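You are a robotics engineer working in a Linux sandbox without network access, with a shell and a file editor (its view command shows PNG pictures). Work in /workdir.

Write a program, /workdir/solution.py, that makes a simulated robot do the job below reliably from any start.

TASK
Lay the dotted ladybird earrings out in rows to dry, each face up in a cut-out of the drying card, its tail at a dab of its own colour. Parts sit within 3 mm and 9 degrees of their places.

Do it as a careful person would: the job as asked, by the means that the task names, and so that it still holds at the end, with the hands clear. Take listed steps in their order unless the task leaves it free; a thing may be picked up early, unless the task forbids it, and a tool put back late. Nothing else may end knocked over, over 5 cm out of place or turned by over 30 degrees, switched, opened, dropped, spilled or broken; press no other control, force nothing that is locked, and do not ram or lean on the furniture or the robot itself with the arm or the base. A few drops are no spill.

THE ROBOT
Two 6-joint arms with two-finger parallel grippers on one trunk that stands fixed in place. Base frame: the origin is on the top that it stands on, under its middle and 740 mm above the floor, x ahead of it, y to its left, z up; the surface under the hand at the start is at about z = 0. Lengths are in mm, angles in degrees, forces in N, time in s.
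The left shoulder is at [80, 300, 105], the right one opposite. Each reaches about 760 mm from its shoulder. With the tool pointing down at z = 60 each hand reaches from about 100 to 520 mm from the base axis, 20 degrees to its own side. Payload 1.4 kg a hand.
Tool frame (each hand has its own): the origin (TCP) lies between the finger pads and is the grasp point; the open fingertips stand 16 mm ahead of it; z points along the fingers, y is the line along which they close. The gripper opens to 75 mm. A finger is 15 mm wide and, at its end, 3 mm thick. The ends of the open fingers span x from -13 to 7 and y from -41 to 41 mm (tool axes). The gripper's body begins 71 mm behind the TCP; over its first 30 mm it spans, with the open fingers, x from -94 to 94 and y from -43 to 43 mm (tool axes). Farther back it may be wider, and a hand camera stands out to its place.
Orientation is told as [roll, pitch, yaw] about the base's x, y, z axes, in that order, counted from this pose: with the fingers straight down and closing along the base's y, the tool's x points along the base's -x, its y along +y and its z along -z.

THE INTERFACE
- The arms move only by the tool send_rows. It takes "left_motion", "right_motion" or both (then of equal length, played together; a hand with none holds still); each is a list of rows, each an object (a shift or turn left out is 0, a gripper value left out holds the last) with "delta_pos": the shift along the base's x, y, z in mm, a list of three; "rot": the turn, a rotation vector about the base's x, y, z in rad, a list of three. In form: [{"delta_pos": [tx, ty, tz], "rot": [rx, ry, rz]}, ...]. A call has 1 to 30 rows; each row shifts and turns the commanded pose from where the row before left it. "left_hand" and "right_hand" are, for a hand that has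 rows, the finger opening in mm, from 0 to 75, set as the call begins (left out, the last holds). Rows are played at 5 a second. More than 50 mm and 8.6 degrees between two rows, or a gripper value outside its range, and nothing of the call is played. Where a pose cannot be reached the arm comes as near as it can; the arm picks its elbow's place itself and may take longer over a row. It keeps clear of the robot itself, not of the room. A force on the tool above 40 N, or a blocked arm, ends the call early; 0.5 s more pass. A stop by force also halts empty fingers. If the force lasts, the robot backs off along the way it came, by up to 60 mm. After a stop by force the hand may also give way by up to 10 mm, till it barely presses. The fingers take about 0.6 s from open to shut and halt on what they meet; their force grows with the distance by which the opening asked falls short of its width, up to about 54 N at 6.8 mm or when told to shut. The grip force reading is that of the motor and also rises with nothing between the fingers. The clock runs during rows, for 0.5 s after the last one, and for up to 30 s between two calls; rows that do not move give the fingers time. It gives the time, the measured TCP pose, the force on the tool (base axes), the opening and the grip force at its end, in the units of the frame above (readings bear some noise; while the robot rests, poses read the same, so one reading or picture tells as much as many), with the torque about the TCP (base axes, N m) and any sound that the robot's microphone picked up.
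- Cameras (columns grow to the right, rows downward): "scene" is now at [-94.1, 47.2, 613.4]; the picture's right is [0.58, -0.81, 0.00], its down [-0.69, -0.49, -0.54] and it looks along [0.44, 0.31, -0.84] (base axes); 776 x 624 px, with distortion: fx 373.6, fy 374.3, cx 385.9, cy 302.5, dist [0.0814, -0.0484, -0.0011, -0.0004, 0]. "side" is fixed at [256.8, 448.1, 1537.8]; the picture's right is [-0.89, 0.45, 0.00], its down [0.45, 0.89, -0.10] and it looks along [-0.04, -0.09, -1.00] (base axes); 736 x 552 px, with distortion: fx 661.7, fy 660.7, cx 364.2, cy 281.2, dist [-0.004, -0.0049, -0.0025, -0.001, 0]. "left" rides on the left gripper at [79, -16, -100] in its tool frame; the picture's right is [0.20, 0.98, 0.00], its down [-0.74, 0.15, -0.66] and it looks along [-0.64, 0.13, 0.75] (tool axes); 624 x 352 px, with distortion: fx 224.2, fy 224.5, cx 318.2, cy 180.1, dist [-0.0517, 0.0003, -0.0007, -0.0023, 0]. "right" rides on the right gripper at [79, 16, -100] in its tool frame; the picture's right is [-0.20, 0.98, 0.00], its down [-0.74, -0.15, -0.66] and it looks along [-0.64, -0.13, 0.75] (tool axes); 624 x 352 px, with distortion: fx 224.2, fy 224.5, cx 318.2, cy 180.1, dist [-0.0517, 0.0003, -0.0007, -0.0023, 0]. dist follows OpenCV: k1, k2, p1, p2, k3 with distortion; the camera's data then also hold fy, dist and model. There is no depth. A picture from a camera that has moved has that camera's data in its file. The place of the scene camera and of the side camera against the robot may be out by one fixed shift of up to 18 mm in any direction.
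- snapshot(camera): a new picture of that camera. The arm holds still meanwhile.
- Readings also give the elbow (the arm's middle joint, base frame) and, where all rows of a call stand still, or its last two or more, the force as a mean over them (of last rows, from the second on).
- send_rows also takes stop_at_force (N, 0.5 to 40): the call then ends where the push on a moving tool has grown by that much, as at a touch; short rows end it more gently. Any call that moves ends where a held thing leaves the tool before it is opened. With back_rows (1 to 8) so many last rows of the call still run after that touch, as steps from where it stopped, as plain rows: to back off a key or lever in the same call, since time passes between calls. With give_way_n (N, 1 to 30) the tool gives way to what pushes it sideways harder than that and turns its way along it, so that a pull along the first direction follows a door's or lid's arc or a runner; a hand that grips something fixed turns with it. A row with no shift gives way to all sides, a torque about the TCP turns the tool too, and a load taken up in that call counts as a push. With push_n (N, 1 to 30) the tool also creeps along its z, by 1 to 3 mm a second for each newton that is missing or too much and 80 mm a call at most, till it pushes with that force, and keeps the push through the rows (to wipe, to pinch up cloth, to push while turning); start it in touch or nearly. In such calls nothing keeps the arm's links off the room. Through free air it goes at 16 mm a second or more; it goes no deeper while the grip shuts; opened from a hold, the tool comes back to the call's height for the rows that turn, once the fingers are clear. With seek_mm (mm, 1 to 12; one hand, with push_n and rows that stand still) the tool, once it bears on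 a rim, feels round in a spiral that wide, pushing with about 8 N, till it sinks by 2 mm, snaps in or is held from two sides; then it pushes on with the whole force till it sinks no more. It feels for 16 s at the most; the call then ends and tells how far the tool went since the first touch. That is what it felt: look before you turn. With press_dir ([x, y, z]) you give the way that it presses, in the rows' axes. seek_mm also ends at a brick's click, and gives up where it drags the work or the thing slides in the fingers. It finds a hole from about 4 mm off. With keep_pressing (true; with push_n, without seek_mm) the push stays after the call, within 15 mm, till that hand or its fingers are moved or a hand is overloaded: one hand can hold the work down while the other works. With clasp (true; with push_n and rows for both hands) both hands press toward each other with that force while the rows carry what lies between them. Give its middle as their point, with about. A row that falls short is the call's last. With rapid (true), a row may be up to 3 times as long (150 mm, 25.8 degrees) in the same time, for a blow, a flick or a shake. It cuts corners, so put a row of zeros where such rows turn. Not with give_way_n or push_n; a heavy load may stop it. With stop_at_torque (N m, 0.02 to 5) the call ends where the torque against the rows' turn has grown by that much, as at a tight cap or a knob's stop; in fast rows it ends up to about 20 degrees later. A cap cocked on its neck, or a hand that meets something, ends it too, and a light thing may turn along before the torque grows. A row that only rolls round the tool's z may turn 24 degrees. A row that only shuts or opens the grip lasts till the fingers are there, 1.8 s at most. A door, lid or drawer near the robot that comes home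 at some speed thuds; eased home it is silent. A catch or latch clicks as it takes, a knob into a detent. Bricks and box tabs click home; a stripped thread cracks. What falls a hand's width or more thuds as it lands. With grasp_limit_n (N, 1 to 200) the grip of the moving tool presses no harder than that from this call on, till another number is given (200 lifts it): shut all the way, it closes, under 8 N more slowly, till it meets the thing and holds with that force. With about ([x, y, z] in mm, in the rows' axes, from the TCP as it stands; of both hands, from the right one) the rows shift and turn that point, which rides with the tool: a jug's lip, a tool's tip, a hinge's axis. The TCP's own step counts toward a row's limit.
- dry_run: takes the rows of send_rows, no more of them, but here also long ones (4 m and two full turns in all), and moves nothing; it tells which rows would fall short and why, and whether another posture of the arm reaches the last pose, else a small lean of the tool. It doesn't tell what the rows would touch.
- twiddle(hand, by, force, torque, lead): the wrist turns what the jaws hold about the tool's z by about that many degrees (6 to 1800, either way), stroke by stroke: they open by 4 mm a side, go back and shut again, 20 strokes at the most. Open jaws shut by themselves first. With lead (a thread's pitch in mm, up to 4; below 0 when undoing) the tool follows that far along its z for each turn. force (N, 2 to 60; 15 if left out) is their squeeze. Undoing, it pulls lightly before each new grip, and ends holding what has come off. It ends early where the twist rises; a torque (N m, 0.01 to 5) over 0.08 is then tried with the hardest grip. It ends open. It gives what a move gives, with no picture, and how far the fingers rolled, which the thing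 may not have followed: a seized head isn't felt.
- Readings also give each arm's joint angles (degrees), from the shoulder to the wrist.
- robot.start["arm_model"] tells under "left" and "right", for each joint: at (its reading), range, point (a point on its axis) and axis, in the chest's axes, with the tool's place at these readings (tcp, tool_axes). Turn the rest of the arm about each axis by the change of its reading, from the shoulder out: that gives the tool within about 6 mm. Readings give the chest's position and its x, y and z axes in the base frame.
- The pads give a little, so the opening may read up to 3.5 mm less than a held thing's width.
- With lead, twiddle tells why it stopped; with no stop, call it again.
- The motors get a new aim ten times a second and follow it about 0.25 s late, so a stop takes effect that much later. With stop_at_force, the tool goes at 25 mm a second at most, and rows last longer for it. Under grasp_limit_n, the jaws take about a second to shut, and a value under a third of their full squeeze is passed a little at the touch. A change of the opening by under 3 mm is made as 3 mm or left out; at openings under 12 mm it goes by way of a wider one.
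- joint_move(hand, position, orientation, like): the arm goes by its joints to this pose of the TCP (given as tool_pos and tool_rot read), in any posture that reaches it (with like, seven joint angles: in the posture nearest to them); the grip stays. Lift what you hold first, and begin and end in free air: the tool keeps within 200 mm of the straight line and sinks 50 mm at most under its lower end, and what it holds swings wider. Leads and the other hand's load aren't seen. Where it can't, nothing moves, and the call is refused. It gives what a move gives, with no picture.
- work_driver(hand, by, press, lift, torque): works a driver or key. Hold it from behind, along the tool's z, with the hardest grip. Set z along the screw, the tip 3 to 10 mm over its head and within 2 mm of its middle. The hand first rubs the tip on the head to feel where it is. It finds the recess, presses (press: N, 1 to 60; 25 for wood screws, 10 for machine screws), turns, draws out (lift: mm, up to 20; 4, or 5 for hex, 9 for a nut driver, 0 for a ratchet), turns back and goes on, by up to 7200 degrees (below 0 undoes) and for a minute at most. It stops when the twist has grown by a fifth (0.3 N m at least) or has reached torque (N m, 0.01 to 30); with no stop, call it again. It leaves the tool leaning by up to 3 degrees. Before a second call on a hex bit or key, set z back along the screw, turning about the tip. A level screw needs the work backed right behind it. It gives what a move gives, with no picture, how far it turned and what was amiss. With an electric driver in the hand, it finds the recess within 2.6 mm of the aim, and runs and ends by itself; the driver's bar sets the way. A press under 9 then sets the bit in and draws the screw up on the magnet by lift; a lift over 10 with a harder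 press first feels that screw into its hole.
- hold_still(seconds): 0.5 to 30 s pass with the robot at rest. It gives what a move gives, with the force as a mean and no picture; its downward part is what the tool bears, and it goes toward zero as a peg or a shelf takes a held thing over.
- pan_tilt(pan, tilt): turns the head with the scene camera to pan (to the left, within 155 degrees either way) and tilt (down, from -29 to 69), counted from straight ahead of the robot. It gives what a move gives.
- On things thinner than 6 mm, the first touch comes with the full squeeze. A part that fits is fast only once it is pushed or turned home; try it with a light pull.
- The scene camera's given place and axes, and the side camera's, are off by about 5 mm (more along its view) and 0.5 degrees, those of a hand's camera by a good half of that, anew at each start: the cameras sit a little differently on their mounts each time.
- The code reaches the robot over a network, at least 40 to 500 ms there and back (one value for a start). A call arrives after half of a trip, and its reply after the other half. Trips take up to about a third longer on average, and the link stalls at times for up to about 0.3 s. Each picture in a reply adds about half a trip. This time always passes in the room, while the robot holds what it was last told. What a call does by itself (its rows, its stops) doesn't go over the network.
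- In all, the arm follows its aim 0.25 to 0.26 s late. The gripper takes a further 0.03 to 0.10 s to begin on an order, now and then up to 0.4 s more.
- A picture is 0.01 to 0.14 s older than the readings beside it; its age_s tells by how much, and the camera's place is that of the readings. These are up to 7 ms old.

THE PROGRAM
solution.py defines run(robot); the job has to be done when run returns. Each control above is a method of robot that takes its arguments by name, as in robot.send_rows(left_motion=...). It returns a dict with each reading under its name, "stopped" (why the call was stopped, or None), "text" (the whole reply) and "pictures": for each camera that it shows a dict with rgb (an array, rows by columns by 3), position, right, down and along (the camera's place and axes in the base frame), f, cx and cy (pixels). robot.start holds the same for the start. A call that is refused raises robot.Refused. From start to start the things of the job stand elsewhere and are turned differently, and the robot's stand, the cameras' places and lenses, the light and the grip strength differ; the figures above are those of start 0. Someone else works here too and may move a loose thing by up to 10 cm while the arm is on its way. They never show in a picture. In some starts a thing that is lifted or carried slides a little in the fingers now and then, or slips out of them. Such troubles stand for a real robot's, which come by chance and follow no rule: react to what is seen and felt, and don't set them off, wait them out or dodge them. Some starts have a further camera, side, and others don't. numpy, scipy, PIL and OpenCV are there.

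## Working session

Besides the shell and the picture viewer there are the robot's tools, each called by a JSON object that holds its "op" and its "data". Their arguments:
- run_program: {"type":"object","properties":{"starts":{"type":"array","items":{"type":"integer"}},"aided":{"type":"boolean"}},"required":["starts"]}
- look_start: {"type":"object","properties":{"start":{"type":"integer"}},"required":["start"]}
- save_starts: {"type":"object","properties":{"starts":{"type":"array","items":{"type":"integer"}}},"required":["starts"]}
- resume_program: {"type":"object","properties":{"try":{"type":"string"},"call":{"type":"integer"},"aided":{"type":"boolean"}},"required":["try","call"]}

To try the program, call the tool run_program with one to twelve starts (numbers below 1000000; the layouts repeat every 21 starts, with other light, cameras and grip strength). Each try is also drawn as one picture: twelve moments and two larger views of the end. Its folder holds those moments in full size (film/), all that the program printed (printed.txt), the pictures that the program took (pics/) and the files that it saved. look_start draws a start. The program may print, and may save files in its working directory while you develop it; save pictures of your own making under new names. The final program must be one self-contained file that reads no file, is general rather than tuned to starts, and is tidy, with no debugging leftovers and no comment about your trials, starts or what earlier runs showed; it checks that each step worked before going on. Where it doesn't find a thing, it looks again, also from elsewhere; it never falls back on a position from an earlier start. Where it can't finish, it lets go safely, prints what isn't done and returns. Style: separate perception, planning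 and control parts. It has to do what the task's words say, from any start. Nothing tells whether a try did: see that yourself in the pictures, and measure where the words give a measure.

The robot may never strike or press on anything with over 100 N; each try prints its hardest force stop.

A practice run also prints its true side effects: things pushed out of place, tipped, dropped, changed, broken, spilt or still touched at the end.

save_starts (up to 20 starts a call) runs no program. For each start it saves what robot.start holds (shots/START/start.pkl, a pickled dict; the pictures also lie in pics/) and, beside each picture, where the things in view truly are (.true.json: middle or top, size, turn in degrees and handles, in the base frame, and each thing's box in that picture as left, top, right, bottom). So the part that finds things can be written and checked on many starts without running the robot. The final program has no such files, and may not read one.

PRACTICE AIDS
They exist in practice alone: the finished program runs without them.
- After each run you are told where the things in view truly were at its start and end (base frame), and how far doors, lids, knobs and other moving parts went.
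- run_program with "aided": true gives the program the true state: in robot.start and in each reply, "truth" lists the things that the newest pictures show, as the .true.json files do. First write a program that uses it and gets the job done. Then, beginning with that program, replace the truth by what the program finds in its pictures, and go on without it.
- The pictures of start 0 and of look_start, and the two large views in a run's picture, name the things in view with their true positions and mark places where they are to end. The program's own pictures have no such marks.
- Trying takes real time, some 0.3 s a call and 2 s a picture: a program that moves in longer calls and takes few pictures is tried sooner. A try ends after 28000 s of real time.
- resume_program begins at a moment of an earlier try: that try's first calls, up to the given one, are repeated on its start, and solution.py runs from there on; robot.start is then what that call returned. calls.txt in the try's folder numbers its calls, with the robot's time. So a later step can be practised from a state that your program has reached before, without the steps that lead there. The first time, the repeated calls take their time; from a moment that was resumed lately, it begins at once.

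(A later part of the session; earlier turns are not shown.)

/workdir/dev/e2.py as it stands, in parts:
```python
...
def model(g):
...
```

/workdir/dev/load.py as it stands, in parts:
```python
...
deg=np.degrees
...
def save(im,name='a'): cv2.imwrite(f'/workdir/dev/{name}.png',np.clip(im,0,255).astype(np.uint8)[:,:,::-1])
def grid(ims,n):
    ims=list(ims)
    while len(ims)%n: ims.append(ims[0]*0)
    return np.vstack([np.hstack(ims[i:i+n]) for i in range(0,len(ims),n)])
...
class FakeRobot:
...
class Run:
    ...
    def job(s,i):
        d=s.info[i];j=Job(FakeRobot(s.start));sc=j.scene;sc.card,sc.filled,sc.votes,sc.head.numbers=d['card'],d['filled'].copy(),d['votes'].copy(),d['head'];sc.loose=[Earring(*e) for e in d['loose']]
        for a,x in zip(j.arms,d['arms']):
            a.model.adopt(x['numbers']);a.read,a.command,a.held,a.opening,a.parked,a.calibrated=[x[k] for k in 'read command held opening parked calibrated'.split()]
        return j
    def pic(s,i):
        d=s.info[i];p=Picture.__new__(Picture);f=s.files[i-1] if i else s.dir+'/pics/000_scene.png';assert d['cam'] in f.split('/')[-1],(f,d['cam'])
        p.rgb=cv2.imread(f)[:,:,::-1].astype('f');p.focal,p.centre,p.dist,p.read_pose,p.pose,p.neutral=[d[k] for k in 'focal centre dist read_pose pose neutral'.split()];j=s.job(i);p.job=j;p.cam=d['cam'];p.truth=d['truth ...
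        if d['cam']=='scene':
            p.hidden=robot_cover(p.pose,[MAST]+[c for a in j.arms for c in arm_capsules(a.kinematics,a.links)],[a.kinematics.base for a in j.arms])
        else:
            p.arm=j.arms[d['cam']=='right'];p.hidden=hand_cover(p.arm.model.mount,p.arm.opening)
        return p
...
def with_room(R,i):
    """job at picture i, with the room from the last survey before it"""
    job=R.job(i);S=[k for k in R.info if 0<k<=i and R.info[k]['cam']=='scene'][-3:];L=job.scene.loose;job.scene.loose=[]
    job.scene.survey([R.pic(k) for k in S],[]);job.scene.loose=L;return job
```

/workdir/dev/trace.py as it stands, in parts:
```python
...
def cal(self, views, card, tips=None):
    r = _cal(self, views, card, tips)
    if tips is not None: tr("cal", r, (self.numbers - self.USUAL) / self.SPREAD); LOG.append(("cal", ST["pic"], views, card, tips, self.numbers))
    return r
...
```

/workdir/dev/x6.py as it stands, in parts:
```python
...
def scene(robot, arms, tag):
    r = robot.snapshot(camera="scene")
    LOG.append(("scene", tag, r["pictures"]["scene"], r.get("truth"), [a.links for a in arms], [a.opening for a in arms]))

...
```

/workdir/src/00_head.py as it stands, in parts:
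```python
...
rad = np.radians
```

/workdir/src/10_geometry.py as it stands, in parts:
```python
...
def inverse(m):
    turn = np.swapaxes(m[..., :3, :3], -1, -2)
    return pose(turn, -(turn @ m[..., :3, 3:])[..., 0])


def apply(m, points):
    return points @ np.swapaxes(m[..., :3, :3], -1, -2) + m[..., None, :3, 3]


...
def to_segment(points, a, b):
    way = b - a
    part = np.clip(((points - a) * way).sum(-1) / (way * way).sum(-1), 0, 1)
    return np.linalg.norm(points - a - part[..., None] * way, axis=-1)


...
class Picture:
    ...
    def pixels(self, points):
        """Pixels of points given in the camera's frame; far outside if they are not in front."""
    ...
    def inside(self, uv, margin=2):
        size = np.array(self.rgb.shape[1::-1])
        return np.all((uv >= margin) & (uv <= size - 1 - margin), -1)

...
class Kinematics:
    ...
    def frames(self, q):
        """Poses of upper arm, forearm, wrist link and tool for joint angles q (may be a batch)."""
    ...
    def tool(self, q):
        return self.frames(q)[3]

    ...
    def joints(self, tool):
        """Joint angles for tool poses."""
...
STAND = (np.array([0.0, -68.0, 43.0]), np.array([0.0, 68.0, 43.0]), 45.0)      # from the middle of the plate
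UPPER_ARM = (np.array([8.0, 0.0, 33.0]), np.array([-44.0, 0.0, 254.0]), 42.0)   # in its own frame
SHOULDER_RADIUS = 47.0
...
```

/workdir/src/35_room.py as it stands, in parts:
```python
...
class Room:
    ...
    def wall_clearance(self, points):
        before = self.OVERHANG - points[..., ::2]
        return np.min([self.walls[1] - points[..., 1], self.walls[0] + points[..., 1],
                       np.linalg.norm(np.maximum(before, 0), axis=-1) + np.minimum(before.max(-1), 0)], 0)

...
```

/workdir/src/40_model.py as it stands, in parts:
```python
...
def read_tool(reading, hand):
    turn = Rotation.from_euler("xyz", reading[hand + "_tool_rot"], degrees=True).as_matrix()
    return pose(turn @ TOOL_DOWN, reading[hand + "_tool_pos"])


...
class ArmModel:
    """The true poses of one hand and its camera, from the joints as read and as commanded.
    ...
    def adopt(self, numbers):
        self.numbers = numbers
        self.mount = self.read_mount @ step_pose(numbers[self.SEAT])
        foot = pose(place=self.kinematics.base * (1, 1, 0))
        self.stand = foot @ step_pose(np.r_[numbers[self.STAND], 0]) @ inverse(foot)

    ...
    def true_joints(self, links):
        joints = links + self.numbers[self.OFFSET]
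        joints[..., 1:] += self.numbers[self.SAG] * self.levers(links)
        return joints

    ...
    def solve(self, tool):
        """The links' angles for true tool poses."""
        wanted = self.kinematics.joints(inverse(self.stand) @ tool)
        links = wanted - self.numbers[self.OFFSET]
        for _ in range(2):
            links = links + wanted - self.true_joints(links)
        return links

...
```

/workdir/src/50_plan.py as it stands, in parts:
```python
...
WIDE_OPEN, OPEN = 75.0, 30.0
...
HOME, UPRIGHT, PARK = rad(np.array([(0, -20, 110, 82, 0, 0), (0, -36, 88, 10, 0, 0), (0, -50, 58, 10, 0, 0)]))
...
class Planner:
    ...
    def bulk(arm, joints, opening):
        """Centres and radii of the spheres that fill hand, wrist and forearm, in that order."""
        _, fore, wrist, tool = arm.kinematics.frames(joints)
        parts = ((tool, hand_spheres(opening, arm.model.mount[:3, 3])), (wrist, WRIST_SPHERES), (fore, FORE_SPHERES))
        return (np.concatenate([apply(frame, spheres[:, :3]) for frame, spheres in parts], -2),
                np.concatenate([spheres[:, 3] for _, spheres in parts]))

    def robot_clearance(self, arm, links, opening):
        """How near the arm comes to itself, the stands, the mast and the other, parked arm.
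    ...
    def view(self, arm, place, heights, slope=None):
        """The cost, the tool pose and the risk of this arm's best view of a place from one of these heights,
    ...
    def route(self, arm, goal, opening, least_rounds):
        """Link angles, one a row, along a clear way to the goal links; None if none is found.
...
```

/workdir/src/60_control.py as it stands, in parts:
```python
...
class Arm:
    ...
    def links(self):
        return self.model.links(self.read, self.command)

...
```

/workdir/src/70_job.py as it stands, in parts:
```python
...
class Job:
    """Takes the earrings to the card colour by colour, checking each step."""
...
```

```bash
cd /workdir/dev; grep "the arm was blocked" ../runs/030_start149/trace.txt | head -1 | cut -c300-700; cat > n5.py <<'E'
from load import *
R=Run('030_start149');job=with_room(R,158);pl=job.planner;a=job.arms[0]
for l in R.log:
    if l[0]=='move' and 517<=l[1]<=523 or l[0]=='move' and 532<=l[1]<=540:
        r=l[2];q=a.kinematics.joints(read_tool(r,'left'))
        c,rad_=pl.bulk(a,a.model.true_joints(q[None]),OPEN);c=apply(a.model.stand,c)
        print(l[1],r['t'],r['left_tool_pos'],r['left_tool_rot'],'q',deg(q).round(),r['left_joint angles'],'prev cmd',deg(l[3][0]).round(),r['left_ft_force'],r['left_ft_torque'],'robot',pl.robot_clearance(a,q[None],OPEN),'wall',(job.scene.room.wall_clearance(c)-rad_).min().round())
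E
python3 n5.py; sed -n 515,526p ../runs/030_start149/calls.txt
```

```text
0.08, -2.65]', 'right_finger_force: 0.1'])
518 927.7 [225.4, 298.3, 169.9] [-0.4, -7.8, 0.3] q [ -0. -20. 110.  82.   0.  -0.] [0.1, -19.6, 0.0, 109.5, 82.3, 89.6, 0.4] prev cmd [  0. -36.  88.  10.   0.   0.] [1.6, -0.9, 1.6] [-0.04, 0.0, -0.01] robot [54.26] wall 114.0
520 935.4 [-80.8, 294.2, 62.6] [-6.8, 4.5, -124.0] q [-158.  -22.  138.   64.    8.  -34.] [157.7, -21.8, 0.0, 137.5, 64.2, 81.9, 34.0] prev cmd [ -0. -20. 110.  82.   0.  -0.] [0.6, -0.8, 1.1] [-0.06, -0.26, -0.07] robot [40.68] wall 86.0
522 942.5 [224.4, 301.5, 168.5] [0.3, -7.4, -0.1] q [  0. -19. 110.  82.  -0.   0.] [-0.1, -19.5, 0.0, 109.8, 82.3, 90.3, -0.2] prev cmd [-158.  -22.  138.   64.    8.  -34.] [-3.6, -2.2, -5.9] [-0.06, -0.04, 0.07] robot [52.8] wall 114.0
523 943.5 [224.8, 300.6, 168.9] [0.2, -7.5, -0.1] q [ -0. -19. 110.  82.  -0.   0.] [-0.1, -19.6, 0.0, 109.8, 82.3, 90.2, -0.1] prev cmd [  1. -19. 109.  83.  -1.   1.] [-0.2, -0.7, -1.3] [-0.03, 0.01, 0.02] robot [53.23] wall 114.0
533 968.0 [225.5, 298.1, 169.5] [-0.5, -8.0, 0.4] q [ -0. -20. 110.  82.   0.  -0.] [0.1, -19.7, 0.0, 109.7, 82.1, 89.6, 0.5] prev cmd [  0. -36.  88.  10.   0.   0.] [1.3, 0.6, 0.5] [-0.04, 0.0, 0.01] robot [54.08] wall 115.0
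535 975.2 [-105.0, 330.7, 79.4] [-9.9, 13.4, -81.9] q [-160.  -34.  143.   64.   15.  -80.] [160.1, -33.9, 0.0, 142.7, 64.0, 75.0, 80.4] prev cmd [ -0. -20. 110.  82.   0.  -0.] [-3.4, -3.4, 2.8] [0.04, -0.13, -0.01] robot [39.51] wall 67.0
536 977.2 [-102.8, 335.0, 74.5] [-9.9, 13.1, -84.6] q [-162.  -34.  144.   63.   15.  -79.] [161.8, -33.6, 0.0, 143.6, 63.0, 75.2, 79.2] prev cmd [-161.  -34.  144.   64.   14.  -79.] [-1.7, 0.0, 1.5] [0.0, -0.09, -0.09] robot [38.23] wall 61.0
539 980.9 [-92.9, 338.4, 145.7] [-7.8, 13.1, -84.8] q [-162.  -33.  127.   81.   14.  -79.] [162.3, -33.3, 0.0, 126.9, 81.5, 75.6, 78.9] prev cmd [-162.  -33.  144.   64.   14.  -79.] [1.7, -0.6, -2.2] [0.02, 0.03, -0.04] robot [60.16] wall 59.0
515 917.4 s pan_tilt
516 917.7 s snapshot
517 922.3 s joint_move
518 927.7 s send_rows
519 928.0 s dry_run
520 935.4 s send_rows
521 935.7 s dry_run
522 942.5 s send_rows
523 943.5 s send_rows
524 949.2 s send_rows
525 950.5 s joint_move
526 953.0 s pan_tilt
```

```bash
cd /workdir/dev; cat > n6.py <<'E'
from load import *
R=Run('030_start149');job=with_room(R,158);pl=job.planner;a=job.arms[0]
a.parked=False;a.read=a.command=HOME
c,t,r=pl.view(a,np.array([2,350,0.]),Job.VIEW_HEIGHTS[0]);L=a.model.solve(t);print(c,r,t[:3,3],deg(L))
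for k in range(3):
    p=pl.route(a,L,OPEN,0);print(len(p));print(deg(p[[0,10,20,26,27,28,29,-1]]).round(1))
print(pl.robot_clearance(a,p,OPEN).round())
E
python3 n6.py; cat ../src/15_hand.py; grep -n "STAND\|PLATE_HALF\|MAST" ../src/10_geometry.py ../src/40_model.py | head
```

```text
3.085088083072646 0.032102092358965086 [-20.4  311.21  62.06] [-157.68  -22.46  138.68   68.74    8.64  -33.94]
27


# ======================================================================================
# Perception: the hand in its own camera
# ======================================================================================
# Cross-sections of a finger in the tool frame: z, far x, near x, thickness.

FINGER = np.array([(-48.0, -34.0, 6.2, 22.5), (-12.0, -27.8, 6.4, 7.3), (TIP_DEPTH, -6.4, 5.85, 2.6)])
FINGER_GAP = 0.35


def finger_section(z):
    return [np.interp(z, FINGER[:, 0], column) for column in FINGER.T[1:]]


def hand_cover(mount, opening, margin=1.0):
    """A test of which points, given in the camera's frame, the hand hides."""
    eye, x = mount[:3, 3], np.linspace(7.0, -35.0, 15)

    def hidden(points):
        way = apply(mount, points) - eye
        part = (x - eye[0]) / np.minimum(way[..., :1], -1e-3)
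        y, z = np.abs(eye[1] + part * way[..., 1:2]), eye[2] + part * way[..., 2:]
        far, _, thickness = finger_section(z)
        depth = y - opening / 2 - FINGER_GAP
        finger = (z < TIP_DEPTH + margin) & (x > far - margin) & (depth > -margin) & (depth < thickness + margin)
        body = (z < FINGER[0, 0] + 2) & (y < 65)
        return ((finger | body) & (part < 1)).any(-1)

    return hidden


def finger_outline(opening):
    """Points on the outline of the wide-open fingers, and the way out of the finger at each."""
    z = np.arange(-11.0, 15.1, 1.5)
    far, near, thickness = finger_section(z)
    points, ways = [], []
    for side in (-1, 1):
        inner = side * (opening / 2 + FINGER_GAP)
        points += [np.c_[far, np.full(len(z), inner), z], np.c_[near, inner + side * thickness, z],
                   np.tile((near[-1], inner + side * thickness[-1] / 2, TIP_DEPTH), (4, 1))]
        ways += [np.tile((0, -side, 0), (len(z), 1)), np.tile((0, side, 0), (len(z), 1)),
                 np.tile((0.7, 0, 0.7), (4, 1))]
    return np.vstack(points), np.vstack(ways)


def find_fingertips(pictures, mount, opening):
    """The middle between the fingertips in the camera's frame, from pictures of unlike backgrounds."""
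    image = cv2.GaussianBlur(np.percentile([p.rgb.mean(-1) for p in pictures], 75, 0), (0, 0), 0.6)
    points, ways = finger_outline(opening)
    seen = inverse(mount)
    shifts = np.stack(np.meshgrid(*[np.arange(-6.0, 6.1)] * 3), -1).reshape(-1, 3)
    best = np.zeros(3)
    for step, width in ((1.2, 1.2), (0.3, 0.6), (0.08, 0.6)):
        trials = best + step * shifts
        outer, inner = (sample(image, pictures[0].pixels(apply(seen, points + way) + trials[:, None]))
                        for way in (width * ways, -width * ways))
        best = trials[(outer - inner).sum(1).argmax()]
    return apply(seen, TIP[None])[0] + best
../src/10_geometry.py:251:MAST = (np.array([-10.0, 0.0, 0.0]), np.array([-150.0, 0.0, 560.0]), 38.0)
../src/10_geometry.py:252:MAST_FOOT = (np.array([-28.0, 0.0, 44.0]), np.array([0.0, 0.0, 38.0]), 53.0)
../src/10_geometry.py:253:PLATE_HALF = np.array([36.0, 101.0])
../src/10_geometry.py:254:STAND = (np.array([0.0, -68.0, 43.0]), np.array([0.0, 68.0, 43.0]), 45.0)      # from the middle of the plate
../src/40_model.py:45:    OFFSET, WIND_UP, SAG, STAND, SEAT = np.split(np.arange(28), [6, 12, 17, 22])
../src/40_model.py:63:        self.stand = foot @ step_pose(np.r_[numbers[self.STAND], 0]) @ inverse(foot)Traceback (most recent call last):
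  File "/workdir/dev/n6.py", line 6, in <module>
    p=pl.route(a,L,OPEN,0);print(len(p));print(deg(p[[0,10,20,26,27,28,29,-1]]).round(1))
                                                   ~^^^^^^^^^^^^^^^^^^^^^^^^^^
IndexError: index 27 is out of bounds for axis 0 with size 27
```

View /workdir/runs/030_start149/film.png

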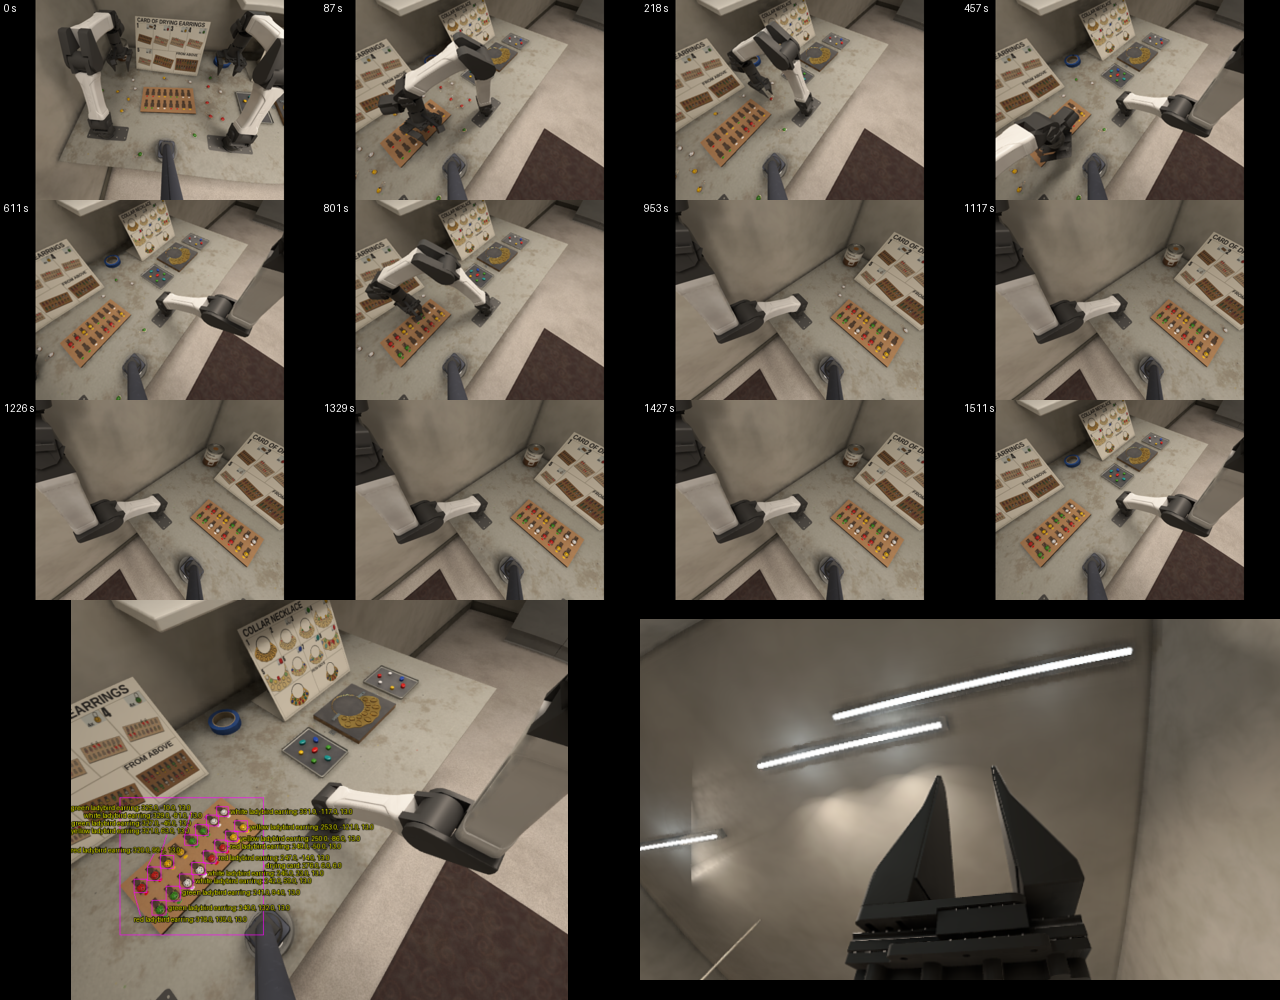

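```bash
cd /workdir/dev; cat > n6.py <<'E'
from load import *
R=Run('030_start149');job=with_room(R,158);pl=job.planner;a=job.arms[0]
a.parked=False;a.read=a.command=HOME
print(a.kinematics.base)
c,t,r=pl.view(a,np.array([2,350,0.]),Job.VIEW_HEIGHTS[0]);L=a.model.solve(t);print(c,r,t[:3,3],deg(L),a.kinematics.tool(L)[:3,3],a.model.tool(L)[:3,3])
l=[l for l in R.log if l[0]=='move' and l[1]==520][0][2];print(l);q=a.kinematics.joints(read_tool(l,'left'));print(deg(q),a.kinematics.tool(q)[:3,3],a.model.tool(q)[:3,3])
p=pl.route(a,L,OPEN,0);print(len(p));print(deg(p[-6:]).round(1))
print(pl.robot_clearance(a,p,OPEN).round())
E
python3 n6.py; sed -n 175,286p ../src/10_geometry.py
```

```text
[ 60. 300. 105.]
3.085088083072646 0.032102092358965086 [-20.4  311.21  62.06] [-157.68  -22.46  138.68   68.74    8.64  -33.94] [-59.18 304.47  64.03] [-20.4  311.21  62.06]
{'stopped': 'stopped in row 30 (left hand): the arm was blocked; the commanded pose is now the measured one', 't': 935.4, 'left_tool_pos': [-80.8, 294.2, 62.6], 'left_tool_rot': [-6.8, 4.5, -124.0], 'left_ft_force': [0.6, -0.8, 1.1], 'left_mean force': [-6.94, -6.1, 5.07], 'left_ft_torque': [-0.06, -0.26, -0.07], 'left_opening': 30.3, 'left_finger_force': 0.1, 'left_joint angles': [157.7, -21.8, 0.0, 137.5, 64.2, 81.9, 34.0], 'left_elbow': [132.2, 330.0, 349.9], 'right_tool_pos': [-41.5, -299.9, 740.6], 'right_tool_rot': [-180.0, -16.8, -179.9], 'right_ft_force': [-1.0, -0.6, 0.4], 'right_mean force': [0.3, 0.08, -2.65], 'right_ft_torque': [0.0, 0.01, 0.02], 'right_opening': 30.6, 'right_finger_force': 0.1, 'right_joint angles': [0.1, -50.6, 0.0, 57.7, 9.6, 89.9, 0.1], 'right_elbow': [-124.0, -300.1, 273.1], "left joints allow a turn about the tool's z of": [40.0, -70.0], 'chest position': [0.1, 0.1, 104.9], 'chest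 axes': [[1.0, 0.0, 0.0], [0.0, 1.0, 0.0], [0.0, 0.0, 1.0]], 'head pan, tilt': [-49.9, 58.1], 'stops so far': 1, 'stopped in row 30 (left hand)': 'the arm was blocked; the commanded pose is now the measured one'}
[-157.7   -21.72  137.52   64.15    8.15  -33.97] [-80.8 294.2  62.6] [-41.17 301.34  58.23]
27
[[-132.4  -23.   134.3   71.6    7.3  -28.5]
 [-138.8  -22.9  135.4   70.9    7.6  -29.9]
 [-145.1  -22.8  136.5   70.2    7.9  -31.2]
 [-151.4  -22.6  137.6   69.5    8.3  -32.6]
 [-155.2  -22.5  138.2   69.     8.5  -33.4]
 [-157.7  -22.5  138.7   68.7    8.6  -33.9]]
[52. 52. 50. 49. 48. 48. 47. 47. 46. 46. 46. 46. 39. 33. 29. 27. 27. 27. 23. 28. 32. 29. 27. 24. 23. 22. 21.]

TOOL_DOWN = np.diag([-1.0, 1.0, -1.0])
WRIST_TO_TCP = np.array([44.3, 0.0, 166.2])
TIP_DEPTH = 16.0
TIP = np.array([0.0, 0.0, TIP_DEPTH])


class Kinematics:
    """One arm. Its joints: azimuth, shoulder, elbow, wrist pitch, wrist lean, tool roll."""

    SHOULDER, UPPER, FORE, BEND, WRIST = 20.0, 264.0, 252.24, np.arctan2(60.0, 245.0), 74.0

    def __init__(self, start, hand):
        model = start["arm_model"][hand]
        self.base = np.array(model["point"][0][:2] + [round(start["chest position"][2])], float)
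        limits = rad(np.array(model["range"], float)[[0, 1, 3, 4, 5, 6]])
        limits[0] = np.sort(limits[0] * np.sign(model["axis"][0][2]))
        limits[4] -= np.pi / 2
        self.low, self.high = limits.T

    def frames(self, q):
        """Poses of upper arm, forearm, wrist link and tool for joint angles q (may be a batch)."""
        q = np.asarray(q, float)

        def link(turn, length=0.0, offset=0.0):
            return pose(turn, (offset, 0.0, length))

        upper = (pose(axis_turn(2, q[..., 0]), self.base)
                 @ link(axis_turn(1, q[..., 1]), offset=self.SHOULDER))
        fore = upper @ link(axis_turn(1, q[..., 2] - self.BEND), self.UPPER)
        wrist = fore @ link(axis_turn(1, q[..., 3] + self.BEND), self.FORE)
        tool = (wrist @ link(axis_turn(0, q[..., 4]) @ axis_turn(2, q[..., 5]), self.WRIST)
                @ pose(place=WRIST_TO_TCP))
        return upper, fore, wrist, tool

    def tool(self, q):
        return self.frames(q)[3]

    def stance(self, q):
        """Postures as azimuth, the wrist's reach, the fingertips' height, pitch, lean and roll."""
        tool = self.tool(q)
        wrist = tool[..., :3, 3] - tool[..., :3, :3] @ WRIST_TO_TCP - self.base
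        return np.stack([q[..., 0], np.hypot(wrist[..., 0], wrist[..., 1]), (tool @ np.r_[TIP, 1])[..., 2],
                         q[..., 1:4].sum(-1), q[..., 4], q[..., 5]], -1)

    def posture(self, stance):
        """Joint angles for stances, elbow up; NaN where one is out of reach."""
        azimuth, reach, height, pitch, lean, roll = np.moveaxis(stance, -1, 0)
        drop = (axis_turn(1, pitch) @ axis_turn(0, lean) @ axis_turn(2, roll) @ (WRIST_TO_TCP + TIP))[..., 2]
        out = reach - self.SHOULDER - self.WRIST * np.sin(pitch)
        up = height - drop - self.base[2] - self.WRIST * np.cos(pitch)
        cosine = (out ** 2 + up ** 2 - self.UPPER ** 2 - self.FORE ** 2) / (2 * self.UPPER * self.FORE)
        bend = np.arccos(np.where(np.abs(cosine) <= 1, cosine, np.nan))
        shoulder = np.arctan2(out, up) - np.arctan2(self.FORE * np.sin(bend),
                                                    self.UPPER + self.FORE * np.cos(bend))
        elbow = bend + self.BEND
        return np.stack([azimuth, shoulder, elbow, pitch - shoulder - elbow, lean, roll], -1)

    def joints(self, tool):
        """Joint angles for tool poses."""
        wrist = tool[..., :3, 3] - tool[..., :3, :3] @ WRIST_TO_TCP - self.base
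        azimuth = np.arctan2(wrist[..., 1], wrist[..., 0])
        m = axis_turn(2, -azimuth) @ tool[..., :3, :3]
        return self.posture(np.stack([
            azimuth, np.hypot(wrist[..., 0], wrist[..., 1]), (tool @ np.r_[TIP, 1])[..., 2],
            np.arctan2(m[..., 0, 2], m[..., 2, 2]) % (2 * np.pi), -np.arcsin(np.clip(m[..., 1, 2], -1, 1)),
            np.arctan2(m[..., 1, 0], m[..., 1, 1])], -1))

    def slack(self, q):
        """The least angle to a joint's end or to a stretched elbow; negative if out of reach."""
        room = np.minimum(q - self.low, self.high - q).min(-1)
        return np.nan_to_num(np.minimum(room, q[..., 2] - self.BEND - rad(12)), nan=-1.0)


# The robot's own bulk. Capsules are (one end, other end, radius), spheres (x, y, z, radius).

MAST = (np.array([-10.0, 0.0, 0.0]), np.array([-150.0, 0.0, 560.0]), 38.0)
MAST_FOOT = (np.array([-28.0, 0.0, 44.0]), np.array([0.0, 0.0, 38.0]), 53.0)
PLATE_HALF = np.array([36.0, 101.0])
STAND = (np.array([0.0, -68.0, 43.0]), np.array([0.0, 68.0, 43.0]), 45.0)      # from the middle of the plate
UPPER_ARM = (np.array([8.0, 0.0, 33.0]), np.array([-44.0, 0.0, 254.0]), 42.0)   # in its own frame
SHOULDER_RADIUS = 47.0
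WRIST_SPHERES = np.array([(-65.0, 0, 74, 36), (0, 0, 0, 38), (0, 0, 40, 35)])
FINGERTIP_SPHERES = 8          # so many of the hand's spheres, the first, may rest on the table
FORE_SPHERES = np.array([(-8.0, 0, 0, 55), (-50, 0, 15, 48), (-35, 0, 85, 40), (-22, 0, 145, 38), (-10, 0, 200, 36)])


def hand_spheres(opening, lens):
    """Spheres that fill the hand, in the tool frame; lens is the camera's place there."""
    inner = opening / 2
    wide = max(inner + 30, 45)
    fingers = [(x, side * (inner + out), z, radius)
               for xs, out, z, radius in (((-4, 4), 1.7, 13.5, 2.5), ((-12, 2), 2.5, 2, 4),
                                          ((-22, 2), 4, -12, 6), ((-42, 0), 13, -43, 11))
               for x in xs for side in (-1, 1)]
    slab = [(x, y, -72, 16) for x in (-82, -44, -6) for y in np.linspace(16 - wide, wide - 16, 4)]
    corners = [(-89, y, -55, 5) for y in (-36, 0, 36)]
    motor = [(-44, 0, z, 32) for z in (-105, -135, -170)]
    camera = [(lens[0] + 5, 1.2 * lens[1], lens[2] - 14, 18), (25, lens[1] / 2, -115, 10), (52, lens[1], -112, 10)]
    return np.array(fingers + corners + slab + motor + camera, float)


def arm_capsules(kinematics, q):
    """Capsules that enclose an arm at these joint angles."""
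    upper, fore, wrist, tool = kinematics.frames(q)
    shoulder, elbow, lens = upper[:3, 3], fore[:3, 3], apply(tool, np.array([[85.0, 0, -110]]))[0]
    knuckle = apply(fore, FORE_SPHERES[1:2, :3])[0]
    palm, motor = apply(tool, np.array([[-40.0, 0, -68], -WRIST_TO_TCP]))
    return [(kinematics.base * (1, 1, 0), shoulder, SHOULDER_RADIUS), (shoulder, (shoulder + elbow) / 2, 36.0),
            ((shoulder + 2 * elbow) / 3, elbow, 55.0), (elbow, knuckle, 55.0), (knuckle, wrist[:3, 3], 42.0),
            (wrist[:3, 3], motor, 42.0), (motor, apply(wrist, WRIST_SPHERES[:1, :3])[0], 42.0),
            (motor, palm, 65.0), (palm, tool[:3, 3], 42.0), (palm, lens, 35.0)]
```

```bash
cd /workdir/dev; cat ../src/40_model.py; cat > n7.py <<'E'
from load import *
for f in sorted(glob.glob('/workdir/runs/0[23][90]_*/log.pkl')):
    L=pickle.load(open(f,'rb'));st=L[0][1];last=[l for l in L if l[0]=='pic'][-1][2]
    for h,x in zip(('left','right'),last['arms']):
        if not x['calibrated']: continue
        m=ArmModel(st,h);m.adopt(x['numbers']);n=x['numbers'];q=rad(np.array([0,-22.,138,68,0,0]))
        d=m.kinematics.tool(m.true_joints(q))[:3,3]-m.kinematics.tool(q)[:3,3]
        print(f.split('/')[-2][-3:],h[0],'off',deg(m.true_joints(q)-q).round(1),'stand',n[m.STAND][:3].round(),deg(n[m.STAND][3:]).round(1),'tool d',d.round())
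E
python3 n7.py
```

```text
# ======================================================================================
# Perception: where the hands and the cameras truly are
# ======================================================================================

def read_tool(reading, hand):
    turn = Rotation.from_euler("xyz", reading[hand + "_tool_rot"], degrees=True).as_matrix()
    return pose(turn @ TOOL_DOWN, reading[hand + "_tool_pos"])


class HeadModel:
    """The scene camera's pose, corrected for its seat and height so that its pictures agree."""

    SPREAD = np.r_[5, 5, 8, rad([0.5] * 3), 10]
    VIEW_NOISE = np.r_[1.0, 1.0, 1.5, rad([0.3, 0.3, 0.15])]

    def __init__(self):
        self.numbers = np.zeros(7)

    def camera(self, read_pose):
        return raised(read_pose @ step_pose(self.numbers[:6]), self.numbers[6])

    def calibrate(self, views):
        """Fit the numbers to views of the card, each (the camera's pose as read, the card as seen)."""
        read, seen = (np.array(part) for part in zip(*views))
        first = levelled(read[0] @ seen[0], CARD_TOP)

        def residuals(x):
            self.numbers = self.SPREAD * x[:7]
            misses = pose_step(inverse(first @ flat_pose(*x[7:])) @ self.camera(read) @ seen)
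            return np.r_[x[:7], (misses / self.VIEW_NOISE).ravel()]

        residuals(least_squares(residuals, np.zeros(10), loss="soft_l1", f_scale=2.0, max_nfev=30).x)


class ArmModel:
    """The true poses of one hand and its camera, from the joints as read and as commanded.

    Its numbers: the joints' zero offsets, their wind-up under the motors' pull, their sag
    under the hand's weight, the place and lean of the stand, and the camera's seat.
    "True" means true to the table as the scene camera shows it.
    """

    OFFSET, WIND_UP, SAG, STAND, SEAT = np.split(np.arange(28), [6, 12, 17, 22])
    USUAL = np.r_[np.zeros(6), 0.45, 0.075, 0.09, 0.16, 0.12, 0.11,
                  rad([0.0015, 0.0011, 0.0057, 0.0057, 0.0057]), np.zeros(11)]
    SPREAD = np.r_[rad([2, 1, 1, 3, 3, 3]), 0.15, 0.04, 0.04, 0.06, 0.06, 0.06,
                   rad([0.001, 0.001, 0.003, 0.003, 0.003]), 14, 14, 3, rad([0.7, 0.7]),
                   [2.5] * 3, rad([0.25] * 3)]
    VIEW_NOISE = np.r_[[0.5] * 3, rad([0.1] * 3)]
    HAND_MIDDLE = np.array([-40.0, 0.0, -100.0])

    def __init__(self, start, hand):
        self.kinematics = Kinematics(start, hand)
        self.read_mount = inverse(read_tool(start, hand)) @ Picture(start["pictures"][hand]).read_pose
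        self.adopt(self.USUAL)

    def adopt(self, numbers):
        self.numbers = numbers
        self.mount = self.read_mount @ step_pose(numbers[self.SEAT])
        foot = pose(place=self.kinematics.base * (1, 1, 0))
        self.stand = foot @ step_pose(np.r_[numbers[self.STAND], 0]) @ inverse(foot)

    def links(self, read, command):
        """The joints' angles behind their springs."""
        return read - self.numbers[self.WIND_UP] * (command - read)

    def levers(self, links):
        """The lever of the hand's weight about each joint but the first."""
        upper, fore, wrist, tool = self.kinematics.frames(links)
        middle = apply(tool, self.HAND_MIDDLE[None])[..., 0, :]
        centre = apply(tool, -WRIST_TO_TCP[None])[..., 0, :]
        axes = [(frame[..., :3, 3], frame[..., :3, 1]) for frame in (upper, fore, wrist)]
        axes += [(centre, wrist[..., :3, 0]), (centre, tool[..., :3, 2])]
        return np.stack([np.cross(middle - point, axis)[..., 2] for point, axis in axes], -1)

    def true_joints(self, links):
        joints = links + self.numbers[self.OFFSET]
        joints[..., 1:] += self.numbers[self.SAG] * self.levers(links)
        return joints

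    def tool(self, links):
        return self.stand @ self.kinematics.tool(self.true_joints(links))

    def solve(self, tool):
        """The links' angles for true tool poses."""
        wanted = self.kinematics.joints(inverse(self.stand) @ tool)
        links = wanted - self.numbers[self.OFFSET]
        for _ in range(2):
            links = links + wanted - self.true_joints(links)
        return links

    def calibrate(self, views, card, fingertips=None):
        """Fit the numbers to views of the card, each (read, command, the card as seen), and to the
        fingertips as seen; returns the root mean square miss of each view, in noise units."""
        read, command, seen = (np.array(part) for part in zip(*views))

        def misses():
            told = card @ inverse(self.mount @ seen)
            return pose_step(inverse(self.tool(self.links(read, command))) @ told) / self.VIEW_NOISE

        def residuals(x):
            self.adopt(self.USUAL + self.SPREAD * x)
            tips = [] if fingertips is None else (apply(self.mount, fingertips[None])[0] - TIP) / 0.25
            return np.r_[x, tips, misses().ravel()]

        residuals(least_squares(residuals, (self.numbers - self.USUAL) / self.SPREAD,
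                                loss="soft_l1", f_scale=2.0, max_nfev=20, ftol=1e-3).x)
        return np.sqrt(np.mean(misses() ** 2, 1))
t13 l off [-0.3 -0.   0.6 -4.4 -0.2  1.5] stand [-26.  -7.   0.] [ 0.1 -0.7] tool d [15.  1. -6.]
t16 r off [ 1.4  0.5  0.1  2.6  4.6 -1.5] stand [23. 10. -4.] [-0.1 -1.2] tool d [-11. -12.   3.]
t18 r off [-0.2  0.1 -0.3 -2.6 -1.6  0.7] stand [-20. -11.   0.] [-0.2 -0.3] tool d [12.  5. -2.]
rt2 l off [-0.   0.4  0.4  5.4  0.7 -2.2] stand [18.  9. -5.] [-0.  -0.8] tool d [-24.  -4.   5.]
137 l off [0.2 0.5 0.4 1.9 1.2 0.1] stand [15. 13. -3.] [ 0.1 -1.3] tool d [-10.  -3.   0.]
137 r off [-0.6  0.6  0.5 -4.2 -1.6 -2. ] stand [-12.  11.   0.] [-0.2 -1.4] tool d [14.  2. -7.]
147 l off [ 0.3  0.5  0.   3.5 -0.2 -0.8] stand [23.  3. -4.] [ 0.1 -0.9] tool d [-15.   0.   3.]
150 l off [-0.5  0.9  0.3 -1.1 -1.2  0.2] stand [9. 5. 0.] [-0.1 -1.5] tool d [ 2.  3. -4.]
154 l off [ 0.5 -0.1  0.5 -1.6 -0.   0.4] stand [ -5. -11.  -0.] [ 0.  -0.6] tool d [ 5.  1. -3.]
156 l off [-1.3  0.5  0.4  0.6 -2.6  0.2] stand [17. -5. -1.] [-0.  -1.1] tool d [-5.  5. -1.]
157 l off [-0.3 -0.2  0.3  0.6  0.1 -0.3] stand [10.  7. -2.] [ 0.1 -0.5] tool d [-4. -1. -0.]
158 l off [0.6 0.6 0.3 2.1 1.2 0.2] stand [21.  4. -3.] [ 0.  -1.2] tool d [-10.  -2.   1.]
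158 r off [-0.2  0.4  0.8 -4.3 -1.5 -1.9] stand [-0.  2.  1.] [-0.2 -1.3] tool d [13.  3. -7.]
160 l off [-0.3 -0.   0.7 -4.6 -0.2  1.7] stand [-18. -12.   1.] [-0.  -0.7] tool d [16.  1. -7.]
161 l off [-0.2  0.3  0.1 -1.2  0.9  0. ] stand [-11.   1.  -1.] [ 0.  -0.8] tool d [ 4. -3. -2.]
164 l off [ 0.5  0.4  0.6  2.6  1.7 -0.6] stand [20. 10. -2.] [ 0.  -0.9] tool d [-14.  -5.   1.]
148 l off [-0.2  0.6  0.2  0.5 -0.5 -1.8] stand [ 9.  9. -1.] [-0.1 -0.9] tool d [-4. -0. -1.]
148 r off [ 0.3  0.1 -0.  -2.8  0.2 -0.4] stand [-5.  9. -1.] [ 0.3 -0.7] tool d [12. -0. -3.]
149 l off [-0.1  0.2  1.1  4.8  0.7 -2.9] stand [20. -5. -3.] [ 0.2 -0.9] tool d [-25.  -4.   3.]
149 r off [0.5 0.3 0.4 1.5 1.3 0.6] stand [  3. -10.  -2.] [ 0.1 -0.9] tool d [-9. -2. -0.]
151 l off [ 0.4  0.5  0.6  0.1  2.1 -0.2] stand [12.  6. -2.] [ 0.1 -1.3] tool d [-4. -6. -2.]
151 r off [-1.   0.7 -0.4  2.8 -2.2  2.1] stand [16. -1. -3.] [-0.  -0.6] tool d [-10.   6.   4.]
152 l off [-0.   0.1  0.5  0.1  0.1  1.4] stand [12. -7. -2.] [ 0.  -0.8] tool d [-3.  1. -2.]
152 r off [ 0.2  0.5 -0.1  1.2  0.9 -2.5] stand [16. -3. -3.] [ 0.1 -1. ] tool d [-5. -4.  1.]
153 l off [ 0.4  0.7 -0.3 -0.3 -0.9  1.4] stand [ 3.  3. -1.] [-0.  -0.7] tool d [ 2.  5. -0.]
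153 r off [ 0.9  0.   0.5  2.4 -0.2  1.5] stand [24.  1. -2.] [ 0.2 -0.5] tool d [-13.   3.   1.]
155 l off [0.2 0.2 0.1 2.2 0.  0.6] stand [ 4.  4. -3.] [-0.1 -0.9] tool d [-10.   1.   2.]
155 r off [ 0.8  0.3 -0.1 -2.4  2.8  5. ] stand [-15.   7.  -1.] [ 0.1 -0.8] tool d [10. -3. -3.]
159 l off [-0.8  0.3 -0.2 -1.8 -0.4  0. ] stand [ -4. -13.  -2.] [-0.1 -0.9] tool d [ 8. -0. -2.]
159 r off [-1.2  0.6 -0.3  3.7 -0.3 -1.7] stand [ 11. -12.  -5.] [-0.1 -0.7] tool d [-14.  -2.   5.]
162 l off [ 0.6 -0.1  0.8  2.6  2.9  0.1] stand [17. -7. -3.] [ 0.2 -1. ] tool d [-14.  -7.   1.]
162 r off [ 0.3  0.1  0.1  0.   2.  -1.7] stand [ 0. -6. -2.] [ 0.2 -0.7] tool d [-1. -6. -0.]
163 l off [-0.5  0.3  0.2 -3.1 -1.9 -0. ] stand [-17.   5.   1.] [ 0.  -0.9] tool d [11.  4. -4.]
163 r off [ 1.1  0.5  0.3  2.3  4.5 -1.7] stand [ 5. 14. -2.] [-0.1 -1.2] tool d [-11. -13.   2.]
165 l off [ 0.  -0.3  0.  -3.3  0.1  1. ] stand [-4.  4. -0.] [ 0.2 -0.3] tool d [14.  1. -3.]
165 r off [-0.5 -0.1 -0.3 -2.5 -1.7  0.7] stand [-1.  3. -0.] [-0.3 -0.3] tool d [12.  4. -1.]
166 l off [-0.3  0.7  0.2  0.5 -0.6  1.2] stand [14. -5. -2.] [ 0.  -1.2] tool d [-4.  2. -1.]
166 r off [ 0.4  0.2  0.   0.1  1.1 -1.4] stand [10. -2. -3.] [-0.1 -1.1] tool d [-1. -4. -0.]
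167 l off [ 1.   0.  -0.1  0.3  0.1 -0.9] stand [ 4. 11. -4.] [ 0.2 -0.9] tool d [-1.  1.  0.]
167 r off [ 0.7  0.6  0.1 -2.8 -0.6  2.3] stand [4. 8. 1.] [ 0.1 -0.9] tool d [11.  5. -4.]
```

```bash
cd /workdir/dev; cat > n8.py <<'E'
from load import *
R=Run('030_start149');job=with_room(R,158);pl=job.planner;a=job.arms[0]
q=rad(np.array([-157.7,-21.72,137.52,64.15,8.15,-33.97]));L=rad(np.array([-157.68,-22.46,138.68,68.74,8.64,-33.94]))
for name,x in (('goal',L),('read',q),('true goal',a.model.true_joints(L)),('true read',a.model.true_joints(a.model.links(q,L)))):
    c,r=pl.bulk(a,x[None],OPEN);c=c[0];n=len(r)-7
    hand=apply(inverse(a.kinematics.frames(x)[0]),c[:n]);foot=a.kinematics.base*(1,1,0)
    T={'upper':to_segment(hand,*UPPER_ARM[:2])-UPPER_ARM[2]-r[:n],'sh':np.linalg.norm(hand,axis=1)-SHOULDER_RADIUS-r[:n],'stand':to_segment(c,foot+STAND[0],foot+STAND[1])-STAND[2]-r,'top':np.linalg.norm(c-foot-(0,0,105),axis=1)-57-r}
    print(name,{k:(v.min().round(),int(v.argmin()),(c[v.argmin()]-foot).round().tolist()) for k,v in T.items()})
save(np.hstack([R.pic(162).rgb,R.pic(163).rgb]))
E
python3 n8.py; grep "green(-" ../runs/030_start149/trace.txt | head -3 | cut -c1-150
```

```text
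goal {'upper': (np.float64(31.0), 30, [-100.0, -29.0, 132.0]), 'sh': (np.float64(21.0), 15, [-97.0, -18.0, 104.0]), 'stand': (np.float64(55.0), 3, [-103.0, 1.0, 50.0]), 'top': (np.float64(30.0), 15, [-97.0, -18.0, 104.0])}
read {'upper': (np.float64(49.0), 30, [-116.0, -36.0, 130.0]), 'sh': (np.float64(41.0), 15, [-115.0, -27.0, 102.0]), 'stand': (np.float64(73.0), 15, [-115.0, -27.0, 102.0]), 'top': (np.float64(50.0), 15, [-115.0, -27.0, 102.0])}
true goal {'upper': (np.float64(15.0), 30, [-85.0, -19.0, 135.0]), 'sh': (np.float64(3.0), 15, [-80.0, -7.0, 108.0]), 'stand': (np.float64(34.0), 3, [-81.0, 15.0, 55.0]), 'top': (np.float64(12.0), 15, [-80.0, -7.0, 108.0])}
true read {'upper': (np.float64(33.0), 30, [-103.0, -27.0, 131.0]), 'sh': (np.float64(24.0), 15, [-100.0, -16.0, 103.0]), 'stand': (np.float64(59.0), 3, [-106.0, 3.0, 49.0]), 'top': (np.float64(33.0), 15, [-100.0, -16.0, 103.0])}
 363 p111   636s   inspect green(-32 110 0 0°) h0
 366 p112   643s    find_earring -> True green(-29 109 0 112°)c h0 0.1s
 370 p113   655s   find_earring -> True green(-31 110 0 111°)c h0 0.1s
```

View /workdir/dev/a.png

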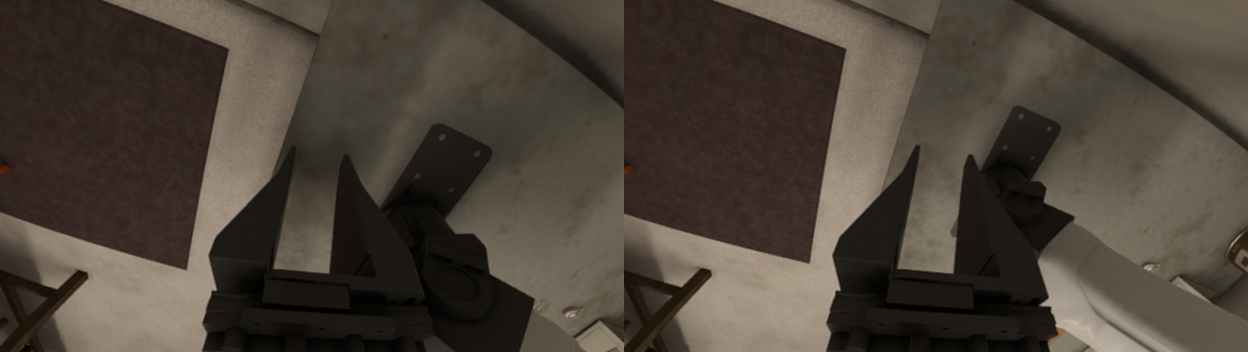

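```bash
cd /workdir/dev; grep -l "was blocked" ../runs/0[23]*/trace.txt | tr '\n' ' '; echo; grep -h "REPLY send_rows ('" ../runs/02[2-9]*/trace.txt ../runs/030*/trace.txt | cut -c1-200; cat > n9.py <<'E'
from load import *
rows=[]
for f in sorted(glob.glob('/workdir/runs/02[34689]_*/log.pkl')+glob.glob('/workdir/runs/030_*/log.pkl')):
    L=pickle.load(open(f,'rb'));st=L[0][1];job=Job(FakeRobot(st));pl=job.planner;cal=[False,False];last=[None,None]
    for l in L:
        if l[0]=='pic':
            for i,(a,x) in enumerate(zip(job.arms,l[2]['arms'])):
                cal[i]=x['calibrated']
                if cal[i] and a.model.numbers is not x['numbers']: a.model.adopt(x['numbers'])
        if l[0]=='move':
            for i,a in enumerate(job.arms):
                p=l[2][a.hand+'_tool_pos']
                if not cal[i] or p[2]>250 or (last[i] is not None and np.linalg.norm(np.subtract(p,last[i]))<2): continue
                last[i]=p
                if np.hypot(p[0]-60,p[1]-a.kinematics.base[1])>230: continue
                q=a.kinematics.joints(read_tool(l[2],a.hand));x=a.model.true_joints(q)
                c,r=pl.bulk(a,x[None],l[2][a.hand+'_opening']);c=c[0];n=len(r)-7;foot=a.kinematics.base*(1,1,0)
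                hand=apply(inverse(a.kinematics.frames(x)[0]),c[:n])
                own=np.minimum(to_segment(hand,*UPPER_ARM[:2])-UPPER_ARM[2],np.linalg.norm(hand,axis=1)-SHOULDER_RADIUS)-r[:n]
                def stat(c): return (np.minimum(to_segment(c,foot+STAND[0],foot+STAND[1])-STAND[2],np.linalg.norm(c-foot-(0,0,105),axis=1)-57)-r).min()
                rows.append((f.split('/')[-2],l[1],a.hand[0],deg(q).round().tolist(),round(pl.robot_clearance(a,q[None],OPEN)[0]),round(own.min()),round(stat(c)),round(stat(apply(a.model.stand,c))),round(np.linalg.norm(l[2][a.hand+'_ft_force'])),bool(l[2]['stopped'])))
pickle.dump(rows,open('n9.pkl','wb'))
print(len(rows))
for k in (5,7):
    seen={}
    for r in sorted(rows,key=lambda r:r[k]):
        if seen.setdefault(r[0],0)<1: print(r);seen[r[0]]+=1
        if len(seen)>11: break
    print()
print([r for r in rows if r[-1]])
E
python3 n9.py
```

```text
../runs/023_start23/trace.txt ../runs/030_start149/trace.txt 
 437 p131   736s    REPLY send_rows ('stopped in row 7 (left hand): the arm was blocked (hand on something outside); the commanded pose is now the measured one', ['left_ft_force: [0.4, 0.3, 1.3]', 'le
 520 p158   935s    REPLY send_rows ('stopped in row 30 (left hand): the arm was blocked; the commanded pose is now the measured one', ['left_ft_force: [0.6, -0.8, 1.1]', 'left_mean force: [-6.94, -6.
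3864
('023_start63', 395, 'l', [37.0, -6.0, 140.0, 71.0, 10.0, -17.0], 5, -6, 4, 6, 2, False)
('029_start147', 358, 'l', [37.0, -7.0, 140.0, 72.0, 9.0, -17.0], 6, -5, 5, 25, 1, False)
('030_start151', 434, 'l', [3.0, -11.0, 146.0, 63.0, -13.0, 32.0], 4, 0, 8, 15, 2, False)
('024_start46', 426, 'l', [4.0, -11.0, 146.0, 62.0, -13.0, 32.0], 6, 2, 12, 9, 2, False)
('029_start137', 412, 'l', [-5.0, -5.0, 138.0, 73.0, 10.0, -20.0], 9, 2, 1, 15, 1, False)
('024_start53', 351, 'l', [-5.0, -5.0, 138.0, 72.0, 10.0, -20.0], 10, 3, 2, 8, 2, False)
('029_start158', 440, 'l', [-5.0, -5.0, 138.0, 73.0, 10.0, -20.0], 9, 3, 3, 23, 1, False)
('030_start149', 282, 'l', [-39.0, -31.0, 142.0, 63.0, 0.0, 45.0], 24, 4, 14, 32, 5, False)
('030_start155', 501, 'l', [-99.0, -14.0, 141.0, 50.0, 1.0, -11.0], 8, 4, 9, 4, 6, False)
('026_start107', 297, 'l', [-38.0, -31.0, 142.0, 63.0, 0.0, 45.0], 24, 5, 15, 35, 4, False)
('023_start23', 293, 'l', [-38.0, -31.0, 142.0, 63.0, 0.0, 45.0], 25, 6, 15, 36, 2, False)
('024_start48', 229, 'r', [3.0, -23.0, 142.0, 66.0, 7.0, -42.0], 19, 8, 17, 23, 2, False)

('030_start155', 426, 'l', [-94.0, -14.0, 134.0, 65.0, 3.0, -13.0], 9, 15, -2, -7, 2, False)
('029_start164', 410, 'l', [-140.0, -24.0, 159.0, 33.0, -34.0, 104.0], 16, 44, 15, -6, 3, False)
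('023_start63', 637, 'l', [76.0, -20.0, 153.0, 42.0, 30.0, -91.0], 13, 51, 1, 0, 4, False)
('023_start38', 330, 'l', [-141.0, -23.0, 159.0, 34.0, -34.0, 104.0], 18, 44, 15, 2, 3, False)
('024_start43', 485, 'r', [71.0, -17.0, 144.0, 57.0, -1.0, -53.0], 9, 44, 16, 3, 3, False)
('029_start147', 71, 'l', [-82.0, -24.0, 147.0, 53.0, 1.0, -87.0], 17, 41, 5, 3, 5, False)
('024_start49', 72, 'l', [-42.0, -26.0, 150.0, 58.0, 0.0, -29.0], 8, 11, 12, 4, 4, False)
('029_start150', 247, 'l', [140.0, -19.0, 138.0, 73.0, -3.0, -32.0], 7, 11, 10, 4, 2, False)
('023_start30', 575, 'l', [112.0, -12.0, 152.0, 36.0, 35.0, -95.0], 23, 73, 18, 5, 3, False)
('024_start46', 423, 'l', [4.0, -15.0, 141.0, 72.0, -13.0, 33.0], 7, 3, 10, 5, 2, False)
('024_start52', 294, 'l', [1.0, -21.0, 144.0, 58.0, 0.0, -24.0], 15, 14, 15, 5, 1, False)
('026_start117', 457, 'l', [43.0, -10.0, 142.0, 58.0, -7.0, 38.0], 14, 26, 22, 5, 3, False)

[('030_start149', 520, 'l', [-158.0, -22.0, 138.0, 64.0, 8.0, -34.0], 41, 21, 30, 14, 1, True)]
```

```bash
cd /workdir/dev; cat > n10.py <<'E'
from load import *
R=Run('030_start149')
ims=[]
for i in (156,158):
    p=R.pic(i)
    for y in (300,-300):
        u=p.pixels(apply(inverse(p.pose),np.array([[60,y,60.]])))[0]
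        if p.inside(u[None],10)[0]:
            M=np.array([[4,0,300-4*u[0]],[0,4,300-4*u[1]]]);ims.append(cv2.warpAffine((p.rgb/255)**.55*255,M,(600,600),flags=cv2.INTER_CUBIC))
p=R.pic(162);ims.append(cv2.resize((p.rgb[110:352,340:582]/255)**.4*255,(600,600),interpolation=cv2.INTER_CUBIC))
p=R.pic(163);ims.append(cv2.resize((p.rgb[80:322,300:542]/255)**.4*255,(600,600),interpolation=cv2.INTER_CUBIC))
save(grid(ims,2))
E
python3 n10.py
```

```text
(no output)
```

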